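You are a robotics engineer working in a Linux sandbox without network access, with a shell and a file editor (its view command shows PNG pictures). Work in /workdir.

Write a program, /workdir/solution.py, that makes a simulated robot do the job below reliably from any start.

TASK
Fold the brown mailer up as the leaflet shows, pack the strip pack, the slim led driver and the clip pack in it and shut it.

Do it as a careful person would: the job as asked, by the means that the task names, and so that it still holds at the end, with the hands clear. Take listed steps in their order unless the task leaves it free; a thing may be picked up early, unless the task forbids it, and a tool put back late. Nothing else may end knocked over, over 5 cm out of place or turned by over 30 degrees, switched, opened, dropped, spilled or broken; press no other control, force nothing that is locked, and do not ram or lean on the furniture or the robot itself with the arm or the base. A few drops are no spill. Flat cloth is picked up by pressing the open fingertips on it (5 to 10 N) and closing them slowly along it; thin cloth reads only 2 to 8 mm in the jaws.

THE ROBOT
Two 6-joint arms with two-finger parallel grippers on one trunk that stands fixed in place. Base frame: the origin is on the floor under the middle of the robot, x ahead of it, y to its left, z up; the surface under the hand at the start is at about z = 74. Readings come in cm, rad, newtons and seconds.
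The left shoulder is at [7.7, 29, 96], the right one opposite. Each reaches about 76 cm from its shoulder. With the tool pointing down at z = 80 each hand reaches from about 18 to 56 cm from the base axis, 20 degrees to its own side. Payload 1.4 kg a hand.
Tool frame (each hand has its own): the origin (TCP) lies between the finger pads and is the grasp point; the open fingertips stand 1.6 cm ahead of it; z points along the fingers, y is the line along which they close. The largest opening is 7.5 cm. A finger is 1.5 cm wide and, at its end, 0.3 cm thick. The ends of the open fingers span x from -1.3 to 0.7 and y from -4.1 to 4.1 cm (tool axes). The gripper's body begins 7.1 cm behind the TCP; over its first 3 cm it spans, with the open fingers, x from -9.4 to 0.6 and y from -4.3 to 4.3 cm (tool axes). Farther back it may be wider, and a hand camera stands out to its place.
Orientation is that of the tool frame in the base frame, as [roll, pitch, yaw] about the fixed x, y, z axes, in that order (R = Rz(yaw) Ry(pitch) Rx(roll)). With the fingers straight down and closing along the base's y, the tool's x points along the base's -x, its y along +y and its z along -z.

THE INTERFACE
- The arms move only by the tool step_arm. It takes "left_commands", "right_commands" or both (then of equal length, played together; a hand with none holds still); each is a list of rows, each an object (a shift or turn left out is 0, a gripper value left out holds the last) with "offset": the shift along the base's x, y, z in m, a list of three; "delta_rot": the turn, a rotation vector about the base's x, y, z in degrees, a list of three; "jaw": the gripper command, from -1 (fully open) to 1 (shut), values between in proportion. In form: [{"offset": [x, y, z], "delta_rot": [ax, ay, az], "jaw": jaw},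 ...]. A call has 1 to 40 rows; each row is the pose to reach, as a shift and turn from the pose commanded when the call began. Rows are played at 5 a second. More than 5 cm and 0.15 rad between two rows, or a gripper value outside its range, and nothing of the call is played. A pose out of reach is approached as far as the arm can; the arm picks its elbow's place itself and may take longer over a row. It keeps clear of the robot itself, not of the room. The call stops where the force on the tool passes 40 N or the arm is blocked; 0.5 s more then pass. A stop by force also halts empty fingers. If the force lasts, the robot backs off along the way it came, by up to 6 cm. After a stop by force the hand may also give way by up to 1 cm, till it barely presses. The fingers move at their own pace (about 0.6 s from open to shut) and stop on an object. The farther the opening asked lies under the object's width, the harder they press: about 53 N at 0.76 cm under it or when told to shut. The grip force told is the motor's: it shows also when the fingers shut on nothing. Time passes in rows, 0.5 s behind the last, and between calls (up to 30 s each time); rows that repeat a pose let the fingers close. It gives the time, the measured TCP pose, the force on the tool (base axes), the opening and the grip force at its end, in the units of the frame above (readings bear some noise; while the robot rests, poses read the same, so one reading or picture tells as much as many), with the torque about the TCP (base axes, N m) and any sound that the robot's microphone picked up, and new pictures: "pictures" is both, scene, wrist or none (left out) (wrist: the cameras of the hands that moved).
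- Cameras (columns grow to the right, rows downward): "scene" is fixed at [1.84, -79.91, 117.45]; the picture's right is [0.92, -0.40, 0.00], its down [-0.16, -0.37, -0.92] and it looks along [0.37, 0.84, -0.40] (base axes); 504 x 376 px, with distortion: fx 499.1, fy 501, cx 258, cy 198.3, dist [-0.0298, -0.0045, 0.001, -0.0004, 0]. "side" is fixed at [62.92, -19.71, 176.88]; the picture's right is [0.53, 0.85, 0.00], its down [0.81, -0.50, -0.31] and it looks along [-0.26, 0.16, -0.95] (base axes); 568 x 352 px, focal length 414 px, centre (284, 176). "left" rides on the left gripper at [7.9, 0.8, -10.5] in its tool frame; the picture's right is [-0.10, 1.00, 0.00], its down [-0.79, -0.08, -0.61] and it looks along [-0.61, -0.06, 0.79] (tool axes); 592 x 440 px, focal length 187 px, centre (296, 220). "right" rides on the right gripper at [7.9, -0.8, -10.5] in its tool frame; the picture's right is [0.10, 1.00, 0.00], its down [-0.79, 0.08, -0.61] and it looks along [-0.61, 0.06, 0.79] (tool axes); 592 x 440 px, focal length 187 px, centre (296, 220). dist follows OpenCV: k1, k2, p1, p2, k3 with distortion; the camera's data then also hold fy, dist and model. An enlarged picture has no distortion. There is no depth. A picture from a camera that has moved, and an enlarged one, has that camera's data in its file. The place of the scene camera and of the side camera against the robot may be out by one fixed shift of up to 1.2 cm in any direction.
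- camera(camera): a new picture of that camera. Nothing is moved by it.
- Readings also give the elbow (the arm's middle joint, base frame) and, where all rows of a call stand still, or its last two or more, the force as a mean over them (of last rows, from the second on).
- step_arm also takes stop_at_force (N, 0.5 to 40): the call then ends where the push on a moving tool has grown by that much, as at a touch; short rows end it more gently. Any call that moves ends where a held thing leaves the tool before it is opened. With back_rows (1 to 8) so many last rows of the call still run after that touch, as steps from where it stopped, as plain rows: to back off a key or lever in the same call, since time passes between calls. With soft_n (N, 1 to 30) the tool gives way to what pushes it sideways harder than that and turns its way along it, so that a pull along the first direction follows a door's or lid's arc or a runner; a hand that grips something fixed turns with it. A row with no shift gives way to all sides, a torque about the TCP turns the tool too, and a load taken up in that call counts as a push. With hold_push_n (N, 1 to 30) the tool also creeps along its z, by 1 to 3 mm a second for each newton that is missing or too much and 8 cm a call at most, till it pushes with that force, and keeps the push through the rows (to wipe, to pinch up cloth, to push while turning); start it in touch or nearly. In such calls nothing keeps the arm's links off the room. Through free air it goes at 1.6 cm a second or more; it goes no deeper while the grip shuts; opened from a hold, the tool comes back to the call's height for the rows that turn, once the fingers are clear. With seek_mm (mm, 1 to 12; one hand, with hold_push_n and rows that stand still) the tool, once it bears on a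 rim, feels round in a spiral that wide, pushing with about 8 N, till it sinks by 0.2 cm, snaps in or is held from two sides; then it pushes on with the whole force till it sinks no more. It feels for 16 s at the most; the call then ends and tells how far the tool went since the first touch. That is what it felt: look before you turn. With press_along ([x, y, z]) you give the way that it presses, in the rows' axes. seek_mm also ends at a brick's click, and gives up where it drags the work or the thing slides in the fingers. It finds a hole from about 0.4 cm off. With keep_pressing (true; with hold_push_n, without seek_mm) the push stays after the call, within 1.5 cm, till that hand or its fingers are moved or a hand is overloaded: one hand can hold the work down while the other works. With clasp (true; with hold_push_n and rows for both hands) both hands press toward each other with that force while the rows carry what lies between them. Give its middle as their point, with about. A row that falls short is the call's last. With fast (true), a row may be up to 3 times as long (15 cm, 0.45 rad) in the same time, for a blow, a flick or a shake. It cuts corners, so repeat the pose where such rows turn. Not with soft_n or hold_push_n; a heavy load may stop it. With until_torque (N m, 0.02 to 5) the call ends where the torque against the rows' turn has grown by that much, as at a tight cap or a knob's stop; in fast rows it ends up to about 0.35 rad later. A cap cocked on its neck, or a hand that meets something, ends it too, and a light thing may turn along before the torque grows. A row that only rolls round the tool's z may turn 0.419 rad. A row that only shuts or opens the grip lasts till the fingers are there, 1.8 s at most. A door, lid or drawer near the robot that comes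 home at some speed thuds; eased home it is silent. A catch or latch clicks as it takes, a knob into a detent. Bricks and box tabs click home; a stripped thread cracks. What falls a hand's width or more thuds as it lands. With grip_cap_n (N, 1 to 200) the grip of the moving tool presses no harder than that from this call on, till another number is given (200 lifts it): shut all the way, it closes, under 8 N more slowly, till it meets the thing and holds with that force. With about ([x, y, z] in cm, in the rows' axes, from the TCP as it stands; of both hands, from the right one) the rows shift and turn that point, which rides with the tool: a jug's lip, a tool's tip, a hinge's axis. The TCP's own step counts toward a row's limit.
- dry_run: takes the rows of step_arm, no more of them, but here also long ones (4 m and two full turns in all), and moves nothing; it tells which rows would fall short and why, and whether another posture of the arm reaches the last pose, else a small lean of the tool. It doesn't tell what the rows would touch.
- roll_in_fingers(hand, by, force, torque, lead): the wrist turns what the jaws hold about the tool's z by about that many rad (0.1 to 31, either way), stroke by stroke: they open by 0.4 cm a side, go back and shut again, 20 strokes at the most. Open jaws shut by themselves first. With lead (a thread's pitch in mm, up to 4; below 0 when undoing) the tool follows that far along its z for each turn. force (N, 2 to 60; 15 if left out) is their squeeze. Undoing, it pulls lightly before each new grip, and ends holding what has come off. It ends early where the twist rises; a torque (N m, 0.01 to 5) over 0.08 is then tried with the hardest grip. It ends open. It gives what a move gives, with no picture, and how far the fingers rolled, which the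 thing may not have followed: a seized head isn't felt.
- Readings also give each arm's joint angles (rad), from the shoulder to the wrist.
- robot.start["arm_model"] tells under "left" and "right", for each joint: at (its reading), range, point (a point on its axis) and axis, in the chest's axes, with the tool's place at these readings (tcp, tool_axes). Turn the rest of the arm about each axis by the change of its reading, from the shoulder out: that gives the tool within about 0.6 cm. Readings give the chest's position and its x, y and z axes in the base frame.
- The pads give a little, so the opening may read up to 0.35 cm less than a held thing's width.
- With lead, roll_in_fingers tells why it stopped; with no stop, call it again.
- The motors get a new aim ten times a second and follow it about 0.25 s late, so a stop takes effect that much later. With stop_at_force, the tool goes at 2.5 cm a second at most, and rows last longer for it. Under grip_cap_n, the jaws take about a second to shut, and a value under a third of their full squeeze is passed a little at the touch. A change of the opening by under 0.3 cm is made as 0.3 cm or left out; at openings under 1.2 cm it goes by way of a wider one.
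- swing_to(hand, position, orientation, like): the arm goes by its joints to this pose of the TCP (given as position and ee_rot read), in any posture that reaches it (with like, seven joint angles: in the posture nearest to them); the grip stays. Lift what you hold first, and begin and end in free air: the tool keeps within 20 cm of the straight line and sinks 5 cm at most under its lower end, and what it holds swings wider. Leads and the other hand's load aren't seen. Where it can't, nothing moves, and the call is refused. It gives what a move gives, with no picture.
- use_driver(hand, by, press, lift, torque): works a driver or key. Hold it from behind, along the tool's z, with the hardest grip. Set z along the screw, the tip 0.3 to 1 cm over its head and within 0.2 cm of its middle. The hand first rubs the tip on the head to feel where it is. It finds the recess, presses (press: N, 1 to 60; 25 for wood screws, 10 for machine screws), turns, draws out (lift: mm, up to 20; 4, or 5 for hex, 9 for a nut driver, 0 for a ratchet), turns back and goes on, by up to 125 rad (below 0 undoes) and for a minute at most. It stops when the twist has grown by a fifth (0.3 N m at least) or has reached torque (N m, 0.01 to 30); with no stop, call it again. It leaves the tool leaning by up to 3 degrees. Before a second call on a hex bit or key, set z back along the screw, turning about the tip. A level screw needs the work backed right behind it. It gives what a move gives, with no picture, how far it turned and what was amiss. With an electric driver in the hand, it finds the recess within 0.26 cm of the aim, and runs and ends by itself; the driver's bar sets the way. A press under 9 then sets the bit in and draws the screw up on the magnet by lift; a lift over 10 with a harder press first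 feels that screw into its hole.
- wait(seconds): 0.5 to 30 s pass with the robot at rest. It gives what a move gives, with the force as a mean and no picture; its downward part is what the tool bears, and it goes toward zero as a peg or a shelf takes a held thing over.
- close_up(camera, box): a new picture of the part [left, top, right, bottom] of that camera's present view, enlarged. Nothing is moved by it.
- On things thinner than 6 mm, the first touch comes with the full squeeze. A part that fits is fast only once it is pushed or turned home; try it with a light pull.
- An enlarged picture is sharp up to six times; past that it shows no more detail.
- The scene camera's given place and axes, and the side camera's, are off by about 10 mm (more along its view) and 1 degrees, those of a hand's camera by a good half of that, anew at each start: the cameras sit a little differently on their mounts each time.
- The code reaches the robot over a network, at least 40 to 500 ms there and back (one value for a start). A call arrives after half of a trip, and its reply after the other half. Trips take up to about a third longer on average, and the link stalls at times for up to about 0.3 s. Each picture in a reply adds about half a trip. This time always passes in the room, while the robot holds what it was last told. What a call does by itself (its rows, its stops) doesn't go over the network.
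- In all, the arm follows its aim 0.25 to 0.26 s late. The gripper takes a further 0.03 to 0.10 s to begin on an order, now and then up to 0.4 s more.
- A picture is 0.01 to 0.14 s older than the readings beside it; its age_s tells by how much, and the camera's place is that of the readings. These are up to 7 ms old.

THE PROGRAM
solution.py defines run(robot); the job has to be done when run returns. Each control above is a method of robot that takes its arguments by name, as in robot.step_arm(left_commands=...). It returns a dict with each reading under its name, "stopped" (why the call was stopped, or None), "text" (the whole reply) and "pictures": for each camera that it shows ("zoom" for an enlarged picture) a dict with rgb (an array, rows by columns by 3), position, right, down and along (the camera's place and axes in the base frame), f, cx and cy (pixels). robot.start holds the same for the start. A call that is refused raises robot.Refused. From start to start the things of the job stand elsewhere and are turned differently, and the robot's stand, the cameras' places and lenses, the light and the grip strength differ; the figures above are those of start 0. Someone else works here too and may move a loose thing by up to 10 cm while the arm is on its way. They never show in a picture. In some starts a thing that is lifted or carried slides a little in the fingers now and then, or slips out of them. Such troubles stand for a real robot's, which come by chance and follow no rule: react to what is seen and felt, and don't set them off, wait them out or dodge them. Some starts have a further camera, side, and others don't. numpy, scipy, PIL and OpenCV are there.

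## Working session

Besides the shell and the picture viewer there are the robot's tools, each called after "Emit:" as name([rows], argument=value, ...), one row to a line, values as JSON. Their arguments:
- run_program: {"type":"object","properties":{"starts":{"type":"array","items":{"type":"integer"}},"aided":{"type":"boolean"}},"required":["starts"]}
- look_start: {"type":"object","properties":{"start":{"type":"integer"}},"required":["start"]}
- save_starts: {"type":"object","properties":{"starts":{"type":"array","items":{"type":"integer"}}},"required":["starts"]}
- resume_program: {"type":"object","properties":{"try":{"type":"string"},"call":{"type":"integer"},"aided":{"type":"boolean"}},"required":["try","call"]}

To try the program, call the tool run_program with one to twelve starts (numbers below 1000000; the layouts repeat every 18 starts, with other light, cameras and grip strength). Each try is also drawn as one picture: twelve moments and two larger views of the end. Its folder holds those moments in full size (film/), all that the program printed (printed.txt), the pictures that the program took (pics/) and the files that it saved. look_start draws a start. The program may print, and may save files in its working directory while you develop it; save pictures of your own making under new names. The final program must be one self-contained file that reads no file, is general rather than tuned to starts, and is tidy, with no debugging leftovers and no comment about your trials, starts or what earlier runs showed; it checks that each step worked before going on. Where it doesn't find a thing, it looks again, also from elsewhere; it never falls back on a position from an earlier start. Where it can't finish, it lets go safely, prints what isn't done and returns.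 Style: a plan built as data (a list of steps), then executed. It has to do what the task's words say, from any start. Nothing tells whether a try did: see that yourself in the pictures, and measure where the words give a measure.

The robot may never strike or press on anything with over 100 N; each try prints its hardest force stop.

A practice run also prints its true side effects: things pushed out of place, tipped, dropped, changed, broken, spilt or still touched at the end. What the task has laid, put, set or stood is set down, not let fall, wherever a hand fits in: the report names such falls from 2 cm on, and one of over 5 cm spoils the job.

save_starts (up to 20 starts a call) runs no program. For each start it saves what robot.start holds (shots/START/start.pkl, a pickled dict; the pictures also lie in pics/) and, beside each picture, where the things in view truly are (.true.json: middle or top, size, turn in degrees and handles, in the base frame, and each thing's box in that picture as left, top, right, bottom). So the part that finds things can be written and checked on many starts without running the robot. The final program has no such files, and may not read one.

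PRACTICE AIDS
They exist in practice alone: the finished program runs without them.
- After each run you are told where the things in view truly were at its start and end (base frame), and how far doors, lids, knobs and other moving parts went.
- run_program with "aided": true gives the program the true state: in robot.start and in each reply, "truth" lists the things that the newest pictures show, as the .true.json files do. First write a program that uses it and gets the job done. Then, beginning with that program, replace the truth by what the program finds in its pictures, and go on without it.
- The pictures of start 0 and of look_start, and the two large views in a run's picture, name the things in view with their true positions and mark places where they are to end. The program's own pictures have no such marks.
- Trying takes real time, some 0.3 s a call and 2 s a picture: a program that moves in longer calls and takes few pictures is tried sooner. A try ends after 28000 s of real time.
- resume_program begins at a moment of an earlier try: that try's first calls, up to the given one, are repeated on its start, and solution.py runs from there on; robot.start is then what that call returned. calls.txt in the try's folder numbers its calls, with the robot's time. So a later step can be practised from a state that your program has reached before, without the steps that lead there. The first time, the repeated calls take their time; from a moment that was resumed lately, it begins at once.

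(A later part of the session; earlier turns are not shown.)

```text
truly, at the end (base frame, cm): brown mailer middle [41.8, -0.8, 74.1], turned -89.0 degrees; slim led driver middle [44.9, 1.5, 75.2], turned 94.0 degrees; clip pack middle [44.0, -5.3, 75.1], turned -177.0 degrees; brown mailer right wall top middle [42.0, -10.3, 80.8], turned to 91.1 degrees (shut 90.0, open 0.0); brown mailer left wall top middle [41.6, 8.7, 80.8], turned to 91.4 degrees (shut 90.0, open 0.0); brown mailer right front ear middle [38.7, -10.4, 77.4], turned to 89.5 degrees (shut 90.0, open 0.0); brown mailer left front ear middle [38.3, 8.6, 77.4], turned to 89.5 degrees (shut 90.0, open 0.0); brown mailer right outer wall middle [42.0, -10.7, 77.5], turned to 89.6 degrees (shut 90.0, open 0.0); brown mailer left outer wall middle [41.5, 9.0, 77.5], turned to 89.6 degrees (shut 90.0, open 0.0); brown mailer right lid wing middle [42.1, -9.0, 78.2], turned to 102.9 degrees (shut 90.0, open 0.0); brown mailer right inner wall middle [42.0, -10.0, 77.5], turned to 88.3 degrees (shut 90.0, open 0.0); brown mailer left lid wing middle [41.7, 7.5, 78.2], turned to 99.8 degrees (shut 90.0, open 0.0); brown mailer left inner wall middle [41.6, 8.3, 77.5], turned to 88.0 degrees (shut 90.0, open 0.0); brown mailer left back ear middle [44.8, 8.8, 77.3], turned to 89.5 degrees (shut 90.0, open 0.0); brown mailer lid middle [41.8, -0.8, 80.6], turned to 91.2 degrees (shut 90.0, open 0.0); brown mailer front wall middle [35.9, -1.0, 77.5], turned to 89.2 degrees (shut 90.0, open 0.0)
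truly, parts that move: brown mailer right front ear turns from 90 (shut) to 0 (open) degrees: -0 at the start, -0 to 172 on the way, 89.5 at the end; brown mailer right outer wall turns from 90 (shut) to 0 (open) degrees: -0 at the start, -0.1 to 90.4 on the way, 89.6 at the end; brown mailer right wall top turns from 90 (shut) to 0 (open) degrees: 0 at the start, 0 to 99.5 on the way, 91.1 at the end; brown mailer right inner wall turns from 90 (shut) to 0 (open) degrees: 0 at the start, 0 to 109.7 on the way, 88.3 at the end; brown mailer front wall turns from 90 (shut) to 0 (open) degrees: 0 at the start, 0 to 89.5 on the way, 89.2 at the end; brown mailer right back ear turns from 90 (shut) to 0 (open) degrees: 0 at the start, -78.7 to 172 on the way, 89.5 at the end; brown mailer left front ear turns from 90 (shut) to 0 (open) degrees: -0 at the start, -0 to 172 on the way, 89.5 at the end; brown mailer left wall top turns from 90 (shut) to 0 (open) degrees: 0 at the start, 0 to 99.6 on the way, 91.4 at the end

start 75: the program ran to its end; ended at 835 s after 437 calls; force stops 0; side effects: none; picture: runs/105_start75/film.png
truly, at the start (base frame, cm): brown mailer middle [26.8, -10.4, 74.1], turned -112.0 degrees; strip pack middle [27.2, -47.9, 74.8], turned 175.0 degrees; brown mailer inside top [27.2, -10.5, 74.3], turned -112.0 degrees; slim led driver middle [25.6, 18.3, 74.9], turned 8.0 degrees; clip pack middle [52.5, -0.6, 74.8], turned -145.0 degrees; brown mailer right back ear middle [30.6, -25.1, 74.1], turned to 0.0 degrees (shut 90.0, open 0.0); brown mailer left outer wall middle [31.8, 1.8, 74.1], turned to -0.0 degrees (shut 90.0, open 0.0); brown mailer left front ear middle [22.9, 4.3, 74.1], turned to -0.0 degrees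 (shut 90.0, open 0.0); brown mailer left wall top middle [33.2, 5.2, 74.1], turned to 0.0 degrees (shut 90.0, open 0.0); brown mailer left inner wall middle [34.6, 8.6, 74.1], turned to 0.0 degrees (shut 90.0, open 0.0); brown mailer right outer wall middle [21.8, -22.6, 74.1], turned to -0.0 degrees (shut 90.0, open 0.0); brown mailer right lid wing middle [39.6, -27.7, 74.1], turned to 0.0 degrees (shut 90.0, open 0.0); brown mailer right wall top middle [20.4, -26.0, 74.1], turned to 0.0 degrees (shut 90.0, open 0.0); brown mailer back wall middle [35.4, -13.9, 74.1], turned to -0.0 degrees (shut 90.0, open 0.0); brown mailer left back ear middle [39.8, -2.6, 74.1], turned to 0.0 degrees (shut 90.0, open 0.0); brown mailer right inner wall middle [19.0, -29.4, 74.1], turned to 0.0 degrees (shut 90.0, open 0.0)
truly, at the end (base frame, cm): brown mailer middle [41.1, 0.0, 74.1], turned -90.0 degrees; strip pack middle [38.1, 0.3, 75.1], turned -90.0 degrees; brown mailer inside top [41.5, 0.0, 74.3], turned -90.0 degrees; slim led driver middle [44.5, 2.3, 75.2], turned -87.0 degrees; clip pack middle [43.3, -4.5, 75.1], turned -179.0 degrees; brown mailer left wall top middle [41.1, 9.5, 80.8], turned to 92.8 degrees (shut 90.0, open 0.0); brown mailer right wall top middle [41.2, -9.5, 80.8], turned to 92.3 degrees (shut 90.0, open 0.0); brown mailer left front ear middle [37.8, 9.5, 77.4], turned to 89.5 degrees (shut 90.0, open 0.0); brown mailer left outer wall middle [41.1, 9.9, 77.5], turned to 89.6 degrees (shut 90.0, open 0.0); brown mailer right outer wall middle [41.2, -9.8, 77.5], turned to 89.6 degrees (shut 90.0, open 0.0); brown mailer left lid wing middle [41.2, 8.3, 78.2], turned to 100.4 degrees (shut 90.0, open 0.0); brown mailer left inner wall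 middle [41.1, 9.2, 77.5], turned to 86.6 degrees (shut 90.0, open 0.0); brown mailer right lid wing middle [41.3, -8.1, 78.2], turned to 103.0 degrees (shut 90.0, open 0.0); brown mailer right inner wall middle [41.2, -9.1, 77.5], turned to 87.1 degrees (shut 90.0, open 0.0); brown mailer left back ear middle [44.3, 9.5, 77.3], turned to 89.5 degrees (shut 90.0, open 0.0); brown mailer right back ear middle [44.4, -9.5, 77.3], turned to 89.5 degrees (shut 90.0, open 0.0)
truly, parts that move: brown mailer right back ear turns from 90 (shut) to 0 (open) degrees: 0 at the start, -79.3 to 172 on the way, 89.5 at the end; brown mailer left outer wall turns from 90 (shut) to 0 (open) degrees: -0 at the start, -0 to 90.4 on the way, 89.6 at the end; brown mailer left front ear turns from 90 (shut) to 0 (open) degrees: -0 at the start, -0 to 172 on the way, 89.5 at the end; brown mailer left wall top turns from 90 (shut) to 0 (open) degrees: 0 at the start, 0 to 99.6 on the way, 92.8 at the end; brown mailer left inner wall turns from 90 (shut) to 0 (open) degrees: 0 at the start, 0 to 108.9 on the way, 86.6 at the end; brown mailer right outer wall turns from 90 (shut) to 0 (open) degrees: -0 at the start, -0.1 to 90.4 on the way, 89.6 at the end; brown mailer right lid wing turns from 90 (shut) to 0 (open) degrees: 0 at the start, 0 to 172 on the way, 103 at the end; brown mailer right wall top turns from 90 (shut) to 0 (open) degrees: 0 at the start, 0 to 99.4 on the way, 92.3 at the end

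start 76: the program ran to its end; ended at 730 s after 423 calls; force stops 0; side effects: none; picture: runs/105_start76/film.png
truly, at the start (base frame, cm): brown mailer middle [27.7, 2.2, 74.1], turned -91.0 degrees; strip pack middle [37.5, -27.1, 74.8], turned -171.0 degrees; brown mailer inside top [28.1, 2.1, 74.3], turned -91.0 degrees; slim led driver middle [44.5, 20.0, 74.9], turned 38.0 degrees; clip pack middle [22.7, 30.9, 74.8], turned 17.0 degrees; brown mailer right back ear middle [36.5, -10.2, 74.1], turned to 0.0 degrees (shut 90.0, open 0.0); brown mailer right outer wall middle [27.4, -11.0, 74.1], turned to -0.0 degrees (shut 90.0, open 0.0); brown mailer right wall top middle [27.3, -14.7, 74.1], turned to 0.0 degrees (shut 90.0, open 0.0); brown mailer back wall middle [37.0, 1.9, 74.1], turned to -0.0 degrees (shut 90.0, open 0.0); brown mailer left wall top middle [28.2, 19.0, 74.1], turned to 0.0 degrees (shut 90.0, open 0.0); brown mailer left back ear middle [37.1, 14.1, 74.1], turned to 0.0 degrees (shut 90.0, open 0.0); brown mailer right inner wall middle [27.2, -18.3, 74.1], turned to 0.0 degrees (shut 90.0, open 0.0); brown mailer left inner wall middle [28.2, 22.7, 74.1], turned to 0.0 degrees (shut 90.0, open 0.0); brown mailer left outer wall middle [28.1, 15.4, 74.1], turned to -0.0 degrees (shut 90.0, open 0.0); brown mailer right lid wing middle [45.8, -9.5, 74.1], turned to 0.0 degrees (shut 90.0, open 0.0); brown mailer right front ear middle [18.3, -9.7, 74.1], turned to -0.0 degrees (shut 90.0, open 0.0)
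truly, at the end (base frame, cm): brown mailer middle [40.6, 0.1, 74.1], turned -88.0 degrees; strip pack middle [37.3, -0.3, 75.1], turned -85.0 degrees; brown mailer inside top [41.0, 0.1, 74.3], turned -88.0 degrees; slim led driver middle [44.0, 2.5, 75.2], turned -86.0 degrees; clip pack middle [43.1, -4.3, 75.1], turned 2.0 degrees; brown mailer left wall top middle [40.2, 9.6, 80.8], turned to 91.0 degrees (shut 90.0, open 0.0); brown mailer right wall top middle [41.0, -9.4, 80.8], turned to 92.8 degrees (shut 90.0, open 0.0); brown mailer left front ear middle [36.9, 9.5, 77.4], turned to 89.5 degrees (shut 90.0, open 0.0); brown mailer right front ear middle [37.7, -9.5, 77.4], turned to 89.5 degrees (shut 90.0, open 0.0); brown mailer left outer wall middle [40.2, 9.9, 77.5], turned to 89.6 degrees (shut 90.0, open 0.0); brown mailer right outer wall middle [41.0, -9.7, 77.5], turned to 89.6 degrees (shut 90.0, open 0.0); brown mailer left lid wing middle [40.4, 8.4, 78.2], turned to 99.4 degrees (shut 90.0, open 0.0); brown mailer right lid wing middle [41.0, -8.0, 78.2], turned to 103.0 degrees (shut 90.0, open 0.0); brown mailer left inner wall middle [40.2, 9.2, 77.5], turned to 88.4 degrees (shut 90.0, open 0.0); brown mailer right inner wall middle [41.0, -9.0, 77.5], turned to 86.6 degrees (shut 90.0, open 0.0); brown mailer right back ear middle [44.2, -9.3, 77.3], turned to 89.5 degrees (shut 90.0, open 0.0)
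truly, parts that move: brown mailer right back ear turns from 90 (shut) to 0 (open) degrees: 0 at the start, -78.7 to 171.9 on the way, 89.5 at the end; brown mailer right outer wall turns from 90 (shut) to 0 (open) degrees: -0 at the start, -0.1 to 90.4 on the way, 89.6 at the end; brown mailer right wall top turns from 90 (shut) to 0 (open) degrees: 0 at the start, 0 to 99.8 on the way, 92.8 at the end; brown mailer back wall turns from 90 (shut) to 0 (open) degrees: -0 at the start, -0.1 to 162 on the way, 91.1 at the end; brown mailer left wall top turns from 90 (shut) to 0 (open) degrees: 0 at the start, 0 to 99.6 on the way, 91 at the end; brown mailer left back ear turns from 90 (shut) to 0 (open) degrees: 0 at the start, -78.9 to 172 on the way, 89.5 at the end; brown mailer right inner wall turns from 90 (shut) to 0 (open) degrees: 0 at the start, 0 to 105.1 on the way, 86.6 at the end; brown mailer left inner wall turns from 90 (shut) to 0 (open) degrees: 0 at the start, 0 to 107.4 on the way, 88.4 at the end

start 77: the program ran to its end; ended at 827 s after 455 calls; force stops 0; side effects: none; picture: runs/105_start77/film.png
truly, at the start (base frame, cm): brown mailer middle [41.8, -4.1, 74.1], turned -106.0 degrees; strip pack middle [42.8, -33.8, 74.8], turned 23.0 degrees; brown mailer inside top [42.2, -4.2, 74.3], turned -106.0 degrees; slim led driver middle [33.2, 26.7, 74.9], turned -162.0 degrees; clip pack middle [62.6, 29.7, 74.8], turned -39.0 degrees; brown mailer right front ear middle [29.6, -13.1, 74.1], turned to -0.0 degrees (shut 90.0, open 0.0); brown mailer right outer wall middle [38.1, -16.7, 74.1], turned to -0.0 degrees (shut 90.0, open 0.0); brown mailer front wall middle [33.0, -1.5, 74.1], turned to 0.0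 degrees (shut 90.0, open 0.0); brown mailer right wall top middle [37.0, -20.3, 74.1], turned to 0.0 degrees (shut 90.0, open 0.0); brown mailer left front ear middle [36.5, 10.1, 74.1], turned to -0.0 degrees (shut 90.0, open 0.0); brown mailer right inner wall middle [36.0, -23.7, 74.1], turned to 0.0 degrees (shut 90.0, open 0.0); brown mailer right back ear middle [47.1, -18.3, 74.1], turned to 0.0 degrees (shut 90.0, open 0.0); brown mailer left outer wall middle [45.6, 8.6, 74.1], turned to -0.0 degrees (shut 90.0, open 0.0); brown mailer left wall top middle [46.6, 12.1, 74.1], turned to 0.0 degrees (shut 90.0, open 0.0); brown mailer left inner wall middle [47.6, 15.6, 74.1], turned to 0.0 degrees (shut 90.0, open 0.0); brown mailer back wall middle [50.7, -6.7, 74.1], turned to -0.0 degrees (shut 90.0, open 0.0)
truly, at the end (base frame, cm): brown mailer middle [40.9, 0.1, 74.1], turned -90.0 degrees; strip pack middle [37.5, 0.0, 75.1], turned 92.0 degrees; brown mailer inside top [41.3, 0.1, 74.3], turned -90.0 degrees; slim led driver middle [43.9, 2.3, 75.2], turned 92.0 degrees; clip pack middle [43.6, -4.5, 75.1], turned -1.0 degrees; brown mailer right wall top middle [40.9, -9.4, 80.8], turned to 92.3 degrees (shut 90.0, open 0.0); brown mailer left wall top middle [40.8, 9.6, 80.8], turned to 92.3 degrees (shut 90.0, open 0.0); brown mailer right front ear middle [37.6, -9.4, 77.4], turned to 89.5 degrees (shut 90.0, open 0.0); brown mailer left front ear middle [37.5, 9.6, 77.4], turned to 89.5 degrees (shut 90.0, open 0.0); brown mailer right outer wall middle [40.9, -9.8, 77.5], turned to 89.6 degrees (shut 90.0, open 0.0); brown mailer left outer wall middle [40.8, 9.9, 77.5], turned to 89.6 degrees (shut 90.0, open 0.0); brown mailer left lid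 wing middle [40.9, 8.4, 78.2], turned to 99.9 degrees (shut 90.0, open 0.0); brown mailer right lid wing middle [41.0, -8.0, 78.2], turned to 103.0 degrees (shut 90.0, open 0.0); brown mailer right inner wall middle [40.9, -9.0, 77.5], turned to 87.1 degrees (shut 90.0, open 0.0); brown mailer left inner wall middle [40.8, 9.2, 77.5], turned to 87.1 degrees (shut 90.0, open 0.0); brown mailer left back ear middle [44.0, 9.6, 77.3], turned to 89.5 degrees (shut 90.0, open 0.0)
truly, parts that move: brown mailer right front ear turns from 90 (shut) to 0 (open) degrees: -0 at the start, -0 to 172 on the way, 89.5 at the end; brown mailer right outer wall turns from 90 (shut) to 0 (open) degrees: -0 at the start, -0.1 to 90.4 on the way, 89.6 at the end; brown mailer front wall turns from 90 (shut) to 0 (open) degrees: 0 at the start, 0 to 92.3 on the way, 89.2 at the end; brown mailer right wall top turns from 90 (shut) to 0 (open) degrees: 0 at the start, 0 to 99.2 on the way, 92.3 at the end; brown mailer left front ear turns from 90 (shut) to 0 (open) degrees: -0 at the start, -0 to 172 on the way, 89.5 at the end; brown mailer right inner wall turns from 90 (shut) to 0 (open) degrees: 0 at the start, 0 to 108.6 on the way, 87.1 at the end; brown mailer right back ear turns from 90 (shut) to 0 (open) degrees: 0 at the start, -78.8 to 167.6 on the way, 89.5 at the end; brown mailer left outer wall turns from 90 (shut) to 0 (open) degrees: -0 at the start, -0.2 to 90.4 on the way, 89.6 at the end

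start 78: the program ran to its end; ended at 761 s after 437 calls; force stops 0; side effects: none; picture: runs/105_start78/film.png
truly, at the start (base frame, cm): brown mailer middle [30.6, -8.9, 74.1], turned -106.0 degrees; strip pack middle [37.5, -42.5, 74.8], turned -47.0 degrees; brown mailer inside top [31.0, -9.0, 74.3], turned -106.0 degrees; slim led driver middle [20.6, 14.5, 74.9], turned -75.0 degrees; clip pack middle [43.7, 28.5, 74.8], turned -21.0 degrees; brown mailer left wall top middle [35.4, 7.3, 74.1], turned to 0.0 degrees (shut 90.0, open 0.0); brown mailer left inner wall middle [36.5, 10.8, 74.1], turned to 0.0 degrees (shut 90.0, open 0.0); brown mailer left outer wall middle [34.4, 3.7, 74.1], turned to -0.0 degrees (shut 90.0, open 0.0); brown mailer left front ear middle [25.3, 5.3, 74.1], turned to -0.0 degrees (shut 90.0, open 0.0); brown mailer right back ear middle [35.9, -23.1, 74.1], turned to 0.0 degrees (shut 90.0, open 0.0); brown mailer right outer wall middle [26.9, -21.6, 74.1], turned to -0.0 degrees (shut 90.0, open 0.0); brown mailer left back ear middle [42.8, 0.1, 74.1], turned to 0.0 degrees (shut 90.0, open 0.0); brown mailer right wall top middle [25.8, -25.1, 74.1], turned to 0.0 degrees (shut 90.0, open 0.0); brown mailer back wall middle [39.5, -11.5, 74.1], turned to -0.0 degrees (shut 90.0, open 0.0); brown mailer right lid wing middle [45.1, -24.9, 74.1], turned to 0.0 degrees (shut 90.0, open 0.0); brown mailer right inner wall middle [24.8, -28.6, 74.1], turned to 0.0 degrees (shut 90.0, open 0.0)
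truly, at the end (base frame, cm): brown mailer middle [40.3, 0.4, 74.1], turned -87.0 degrees; strip pack middle [37.1, -0.1, 75.1], turned 94.0 degrees; brown mailer inside top [40.7, 0.4, 74.3], turned -87.0 degrees; slim led driver middle [43.5, 2.9, 75.2], turned -83.0 degrees; clip pack middle [42.7, -3.9, 75.1], turned 4.0 degrees; brown mailer left wall top middle [39.8, 9.9, 80.8], turned to 90.8 degrees (shut 90.0, open 0.0); brown mailer right wall top middle [40.8, -9.1, 80.8], turned to 92.1 degrees (shut 90.0, open 0.0); brown mailer left front ear middle [36.5, 9.7, 77.4], turned to 89.5 degrees (shut 90.0, open 0.0); brown mailer right front ear middle [37.5, -9.3, 77.4], turned to 89.5 degrees (shut 90.0, open 0.0); brown mailer left outer wall middle [39.8, 10.2, 77.5], turned to 89.6 degrees (shut 90.0, open 0.0); brown mailer right outer wall middle [40.9, -9.5, 77.5], turned to 89.6 degrees (shut 90.0, open 0.0); brown mailer left lid wing middle [40.0, 8.6, 78.2], turned to 99.8 degrees (shut 90.0, open 0.0); brown mailer left inner wall middle [39.9, 9.5, 77.5], turned to 88.6 degrees (shut 90.0, open 0.0); brown mailer right lid wing middle [40.9, -7.7, 78.2], turned to 102.9 degrees (shut 90.0, open 0.0); brown mailer right inner wall middle [40.8, -8.7, 77.5], turned to 87.3 degrees (shut 90.0, open 0.0); brown mailer left back ear middle [43.0, 10.0, 77.3], turned to 89.5 degrees (shut 90.0, open 0.0)
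truly, parts that move: brown mailer left wall top turns from 90 (shut) to 0 (open) degrees: 0 at the start, 0 to 99.6 on the way, 90.8 at the end; brown mailer left inner wall turns from 90 (shut) to 0 (open) degrees: 0 at the start, 0 to 109.6 on the way, 88.6 at the end; brown mailer left outer wall turns from 90 (shut) to 0 (open) degrees: -0 at the start, -0 to 90.4 on the way, 89.6 at the end; brown mailer left front ear turns from 90 (shut) to 0 (open) degrees: -0 at the start, -0 to 172 on the way, 89.5 at the end; brown mailer right back ear turns from 90 (shut) to 0 (open) degrees: 0 at the start, -79.1 to 171.9 on the way, 89.5 at the end; brown mailer right outer wall turns from 90 (shut) to 0 (open) degrees: -0 at the start, -0 to 90.4 on the way, 89.6 at the end; brown mailer left back ear turns from 90 (shut) to 0 (open) degrees: 0 at the start, -78.7 to 172 on the way, 89.5 at the end; brown mailer right wall top turns from 90 (shut) to 0 (open) degrees: 0 at the start, 0 to 99.6 on the way, 92.1 at the end
```

```bash
cd /workdir && rm -rf /tmp/src_105 && cp -r src /tmp/src_105 && ./R 105 | tail -40; wc -l src/*.py; awk 'length>120{print FILENAME": "FNR": "length}' src/*.py
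```

```text
find the things            usual 11;  105/78:15
set the slim led driver aside usual 20;  105/77:37 105/78:28
pack the slim led driver   usual 21;  105/75:36
  226 src/a_geometry.py
   54 src/b_mailer.py
  322 src/c_vision.py
  183 src/d_job.py
   74 src/d_setup.py
  162 src/e_poses.py
  418 src/f_fold.py
  326 src/g_pack.py
   98 src/h_shut.py
   54 src/i_plan.py
 1917 total
src/c_vision.py: 128: 122
src/c_vision.py: 144: 121
src/c_vision.py: 171: 126
src/c_vision.py: 318: 123
src/f_fold.py: 352: 124
src/g_pack.py: 205: 122
```

```bash
cd /workdir && cat build.py && cat src/a_geometry.py src/b_mailer.py
```

```text
"""python3 build.py [final] [KEY=value ...]: joins src/*.py into solution.py (with the dev harness unless final)"""
import glob,sys
src=''.join(open(f).read() for f in sorted(glob.glob('/workdir/src/*.py')))
open('/workdir/dev/main.py','w').write(src)
if 'final' in sys.argv: open('/workdir/solution.py','w').write(src)
elif 'only' not in sys.argv:
    opts=dict(a.split('=',1) for a in sys.argv[1:] if '=' in a)
    open('/workdir/solution.py','w').write(src+'\n\nOPT=%r\n'%opts+open('/workdir/dev/harness.py').read())
"""Folds a roll-end mailer from its flat blank, packs three things in it and shuts it.

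Lengths are in cm and angles in degrees, joint angles and rotation vectors in rad. A pose is a
4 x 4 matrix. The mailer's frame lies on the table under the middle of its floor, with u toward
the lid, v to the left and z up. Poses and forces of the hands are written in that frame as for
the left hand, and are mirrored for the right one.
"""
import re
from contextlib import suppress
from itertools import combinations_with_replacement, compress, cycle, islice, product

import cv2
import numpy as np
from scipy.optimize import least_squares
from scipy.spatial.transform import Rotation

TABLE = 74.0
TRUNK = np.array([14, 41, 86])  # the front upper corner of the slab that bears the arms
SIDE = {'left': 1, 'right': -1}
OTHER = {'left': 'right', 'right': 'left'}
U, V, UP = np.eye(3)


class Trouble(Exception):
    """A step did not work."""


# ---------------------------------------------------------------------------------- geometry

def sin(degrees):
    return np.sin(np.radians(degrees))


def cos(degrees):
    return np.cos(np.radians(degrees))


def unit(vector):
    return np.asarray(vector, float) / np.linalg.norm(vector)


def rotation(vector):
    return cv2.Rodrigues(np.asarray(vector, float))[0]


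def rotation_vector(matrix):
    return Rotation.from_matrix(matrix).as_rotvec()


def pose(position=(0, 0, 0), axes=np.eye(3)):
    result = np.eye(4)
    result[:3, :3], result[:3, 3] = axes, position
    return result


def inverse(frame):
    return pose(-frame[:3, :3].T @ frame[:3, 3], frame[:3, :3].T)


def apply(frame, points):
    return np.asarray(points, float) @ frame[:3, :3].T + frame[:3, 3]


def hinge(point, axis, degrees):
    turn = rotation(np.radians(degrees) * np.asarray(axis, float))
    return pose(point - turn @ point, turn)


def twist(six):
    return pose(six[:3], rotation(six[3:6]))


def flat(x, y, yaw, z=TABLE):
    return pose([x, y, z], rotation(np.radians(yaw) * UP))


def yaw_of(frame):
    return np.degrees(np.arctan2(frame[1, 0], frame[0, 0]))


def shifted(frame, shift):
    return pose(frame[:3, 3] + shift, frame[:3, :3])


def backed(frame, distance):
    """The pose that lies back along the fingers."""
    return frame @ pose([0, 0, -distance])


def blend(first, last, share):
    turn = rotation(share * rotation_vector(last[:3, :3] @ first[:3, :3].T))
    return pose(first[:3, 3] + share * (last[:3, 3] - first[:3, 3]), turn @ first[:3, :3])


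def mirrored(hand, frame):
    mirror = np.diag([1, SIDE[hand], 1, 1])
    return mirror @ frame @ mirror


def heading(azimuth):
    return np.array([cos(azimuth), sin(azimuth), 0])


def lean(azimuth, tilt):
    """The direction that is tilted from straight down toward an azimuth."""
    return sin(tilt) * heading(azimuth) - cos(tilt) * UP


FINGER_END = (0.08, 0, 1.6)
TCP = (0, 0, 0)
# The outer corners of a hand's camera, of its fingers' rail and of its wrist.
HULL = np.array([(x, sign * y, z) for sign in (-1, 1) for x, y, z in (
    (9.6, 2, -13.3), (9.6, 2, -10.6), (-9.4, 4.4, -6.4), (0.6, 4.4, -6.4), (-8, 4, -19), (-0.8, 4, -19))])


def hand_gap(frame, width, points):
    """The least distance between a hand that is opened so wide and the points."""
    points = apply(inverse(frame), points)
    points[:, 1] = np.abs(points[:, 1])
    blocks = [((-9.4, 0, -20), (0.6, 4.4, -6.4)), ((0, 0, -13.3), (9.6, 2, -10.6))]
    blocks += [((x, width / 2, back), (0.6, width / 2 + thick, front)) for x, thick, back, front in (
        (-1.2, 0.4, 0.6, 1.6), (-2.7, 0.65, -1, 0.6), (-5.2, 1.8, -3.6, -1), (-9.4, 2.5, -6.4, -3.6))]
    return min(np.linalg.norm(points - np.clip(points, *block), axis=1).min(initial=9) for block in blocks)


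def tool(point, along, camera_side, part=FINGER_END):
    """The tool pose that has the given part of the tool at the point."""
    z = unit(along)
    x = unit(camera_side - (camera_side @ z) * z)
    axes = np.stack([x, np.cross(z, x), z], 1)
    return pose(point - axes @ part, axes)


# -------------------------------------------------------------------------------------- arms

class Arm:
    """An arm's kinematics, with the errors that set its true poses apart from its readings."""

    LOW = np.array([-2.583, -1.535, 0.035, -1.535, 0.035, -2.059])
    HIGH = np.array([3.019, 2.059, 3.054, 1.535, 3.106, 2.059])
    SQUARE = np.array([0, 0, np.pi / 2, 0, np.pi / 2, 0])
    STIFFNESS = np.array([33000, 34000, 32000, 1500, 1400, 1050])  # N cm per rad
    # Spread of the errors: the arm's foot (6), its joints (6), its camera's mount (6).
    SPREAD = np.r_[1.5, 1, 0.6, [0.012] * 3, [0.015] * 3, [0.06] * 3, 0.6, 0.6, 0.9, [0.012] * 3]

    def __init__(self, hand, mount):
        self.sign = sign = SIDE[hand]
        self.points = np.array([[x, 30 * sign, z] for x, z in (
            (6, 92), (8, 96), (8, 122.4), (32.5, 128.4), (39.9, 128.4), (43.43, 128.4))])
        self.axes = np.array([-sign * UP, V, V, V, sign * UP, -sign * U])
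        self.stretched = tool([56.53, 30 * sign, 124], U, -UP, TCP)
        self.given_mount = mount
        self.set_errors(np.zeros(18))

    def set_errors(self, errors):
        self.errors = errors
        self.foot = pose(self.points[0]) @ twist(errors[:6]) @ pose(-self.points[0])
        self.mount = self.given_mount @ twist(errors[12:])

    def chain(self, joints):
        """The tool pose, and each joint's point and axis."""
        frame, points, axes = np.eye(4), [], []
        for point, axis, turn in zip(self.points, self.axes, joints - self.SQUARE):
            points.append(apply(frame, point))
            axes.append(frame[:3, :3] @ axis)
            frame = frame @ hinge(point, axis, np.degrees(turn))
        return frame @ self.stretched, np.array(points), np.array(axes)

    def joints(self, frame):
        """The joint angles for a tool pose, whatever their range."""
        x, z = frame[:3, 0], frame[:3, 2]
        wrist = frame[:3, 3] - 16.63 * z - 4.4 * x - [6, 30 * self.sign, 96]
        azimuth = np.arctan2(wrist[1], wrist[0])
        out = heading(np.degrees(azimuth))
        yaw = np.arcsin(np.clip(z @ np.cross(UP, out), -1, 1))
        pitch = (np.arctan2(-z[2], z @ out) + 1.5) % (2 * np.pi) - 1.5
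        reach, height = wrist @ out - 2 - 7.4 * np.cos(pitch), wrist[2] + 7.4 * np.sin(pitch)
        upper, fore, span = 26.4, np.hypot(24.5, 6), np.hypot(reach, height)
        if not 3 < span < upper + fore:
            raise Trouble('a place is out of reach')
        shoulder = np.arctan2(reach, height) - np.arccos(
            (upper ** 2 + span ** 2 - fore ** 2) / (2 * upper * span))
        elbow = np.pi + np.arctan2(6, 24.5) - np.arccos(
            (upper ** 2 + fore ** 2 - span ** 2) / (2 * upper * fore))
        unrolled = -np.sin(pitch) * out - np.cos(pitch) * UP
        roll = np.arctan2(np.cross(unrolled, x) @ z, unrolled @ x)
        return np.array([-self.sign * azimuth, shoulder, elbow, pitch - shoulder - elbow + np.pi / 2,
                         np.pi / 2 + self.sign * yaw, -self.sign * roll])

    def true_at(self, joints):
        return self.foot @ self.chain(joints + self.errors[6:12])[0]

    def true(self, read):
        return self.true_at(self.joints(read))

    def joints_for(self, true):
        return self.joints(inverse(self.foot) @ true) - self.errors[6:12]

    def told(self, true):
        return self.chain(self.joints_for(true))[0]

    def margin(self, true):
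        """How far a pose keeps the joints from their ends and the hand from the trunk; below 0 it is out of reach."""
        try:
            joints = self.joints_for(true)
        except Trouble:
            return -1.0
        off_trunk = np.linalg.norm(np.maximum(np.abs(apply(self.chain(joints)[0], HULL)) - TRUNK, 0), axis=1).min()
        return min(*(joints - self.LOW), *(self.HIGH - joints), (off_trunk - 1.5) / 10)

    def sprung(self, frame, force, part):
        """The aim at which the soft joints make a part of the tool exert a force at this pose."""
        joints = self.joints(frame)
        _, points, axes = self.chain(joints)
        torques = np.cross(axes, apply(frame, part) - points) @ force
        return self.chain(joints + torques / self.STIFFNESS)[0]

    def between(self, first, last, share):
        """A pose on the straight way; wide turns follow the joints so as to stay in their range."""
        result = blend(first, last, share)
        if np.linalg.norm(rotation_vector(last[:3, :3] @ first[:3, :3].T)) > 0.5:
            joints = (1 - share) * self.joints(first) + share * self.joints(last)
            result[:3, :3] = self.chain(joints)[0][:3, :3]
        return result


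# ------------------------------------------------------------------------------- the mailer

CARD = 0.27  # thickness
BASE_U, BASE_V = 5.9, 9.84  # creases around the floor
EAR_V, WING_V = 9.49, 8.7
LID_U, TUCK_U = 12.66, 24.15
TOP_V, INNER_V = 16.53, 17.21


def cut_blank():
    """For each panel: its parent, a point and the axis of its crease, and its outline when flat."""
    def symmetric(half):
        return half + [(u, -v) for u, v in half[::-1]]

    ear = [(6.3, EAR_V), (6.3, 14.7), (6.65, 15.05), (10.9, 15.05), (12.25, 12.6), (12.45, EAR_V)]
    panels = {
        'base': (None, BASE_U * U, V, symmetric([(BASE_U, BASE_V), (-BASE_U, BASE_V)])),
        'front': ('base', -BASE_U * U, V, symmetric(
            [(-11.6, 0.01), (-11.73, 0.5), (-12.1, 0.9), (-12.65, 1.05), (-12.65, 9.6), (-BASE_U, 9.6)])),
        'back': ('base', BASE_U * U, -V, symmetric([(12.7, 9.6), (BASE_U, 9.6)])),
        'lid': ('back', LID_U * U, -V, symmetric([(24.2, 8.8), (LID_U, 8.8)])),
        'tuck': ('lid', TUCK_U * U, -V, symmetric(
            [(30.3, 6.1), (30.13, 6.95), (29.65, 7.65), (28.95, 8.13), (28.1, 8.3), (TUCK_U, 8.3)])),
    }
    for hand, sign in SIDE.items():
        for name, parent, crease, outline in (
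                ('front ear', 'front', EAR_V, [(-u, v) for u, v in ear]),
                ('back ear', 'back', EAR_V, ear),
                ('wing', 'lid', WING_V, [(13.05, WING_V), (13.15, 9.7), (13.55, 10.7), (14.2, 11.65),
                                         (15.15, 12.65), (16.4, 13.6), (17.9, 14.55), (21.55, 14.55),
                                         (23.55, WING_V)]),
                ('outer', 'base', BASE_V, [(6.08, BASE_V), (6.08, 16.62), (-6.08, 16.62), (-6.08, BASE_V)]),
                ('top', hand + ' outer', TOP_V, [(5.68, TOP_V), (5.66, INNER_V), (-5.66, INNER_V), (-5.68, TOP_V)]),
                ('inner', hand + ' top', INNER_V, [(5.66, INNER_V), (5.33, 23.83), (-5.33, 23.83), (-5.66, INNER_V)])):
            panels[f'{hand} {name}'] = (parent, sign * crease * V, sign * U, [(u, sign * v) for u, v in outline])
    return {name: (*rest, np.array(outline)) for name, (*rest, outline) in panels.items()}


PANELS = cut_blank()


def panel(name, angles):
    """The pose of a panel's middle plane. The angle 'base' tips the floor up about the back crease."""
    if name is None:
        return pose(CARD / 2 * UP)
    parent, point, axis, _ = PANELS[name]
    return panel(parent, angles) @ hinge(point, axis, angles.get(name, 0))


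def crease_force(angle, length, lever):
    """The force that bends a crease further."""
    return 0.047 * length * (0.42 * angle + 27) / lever
```

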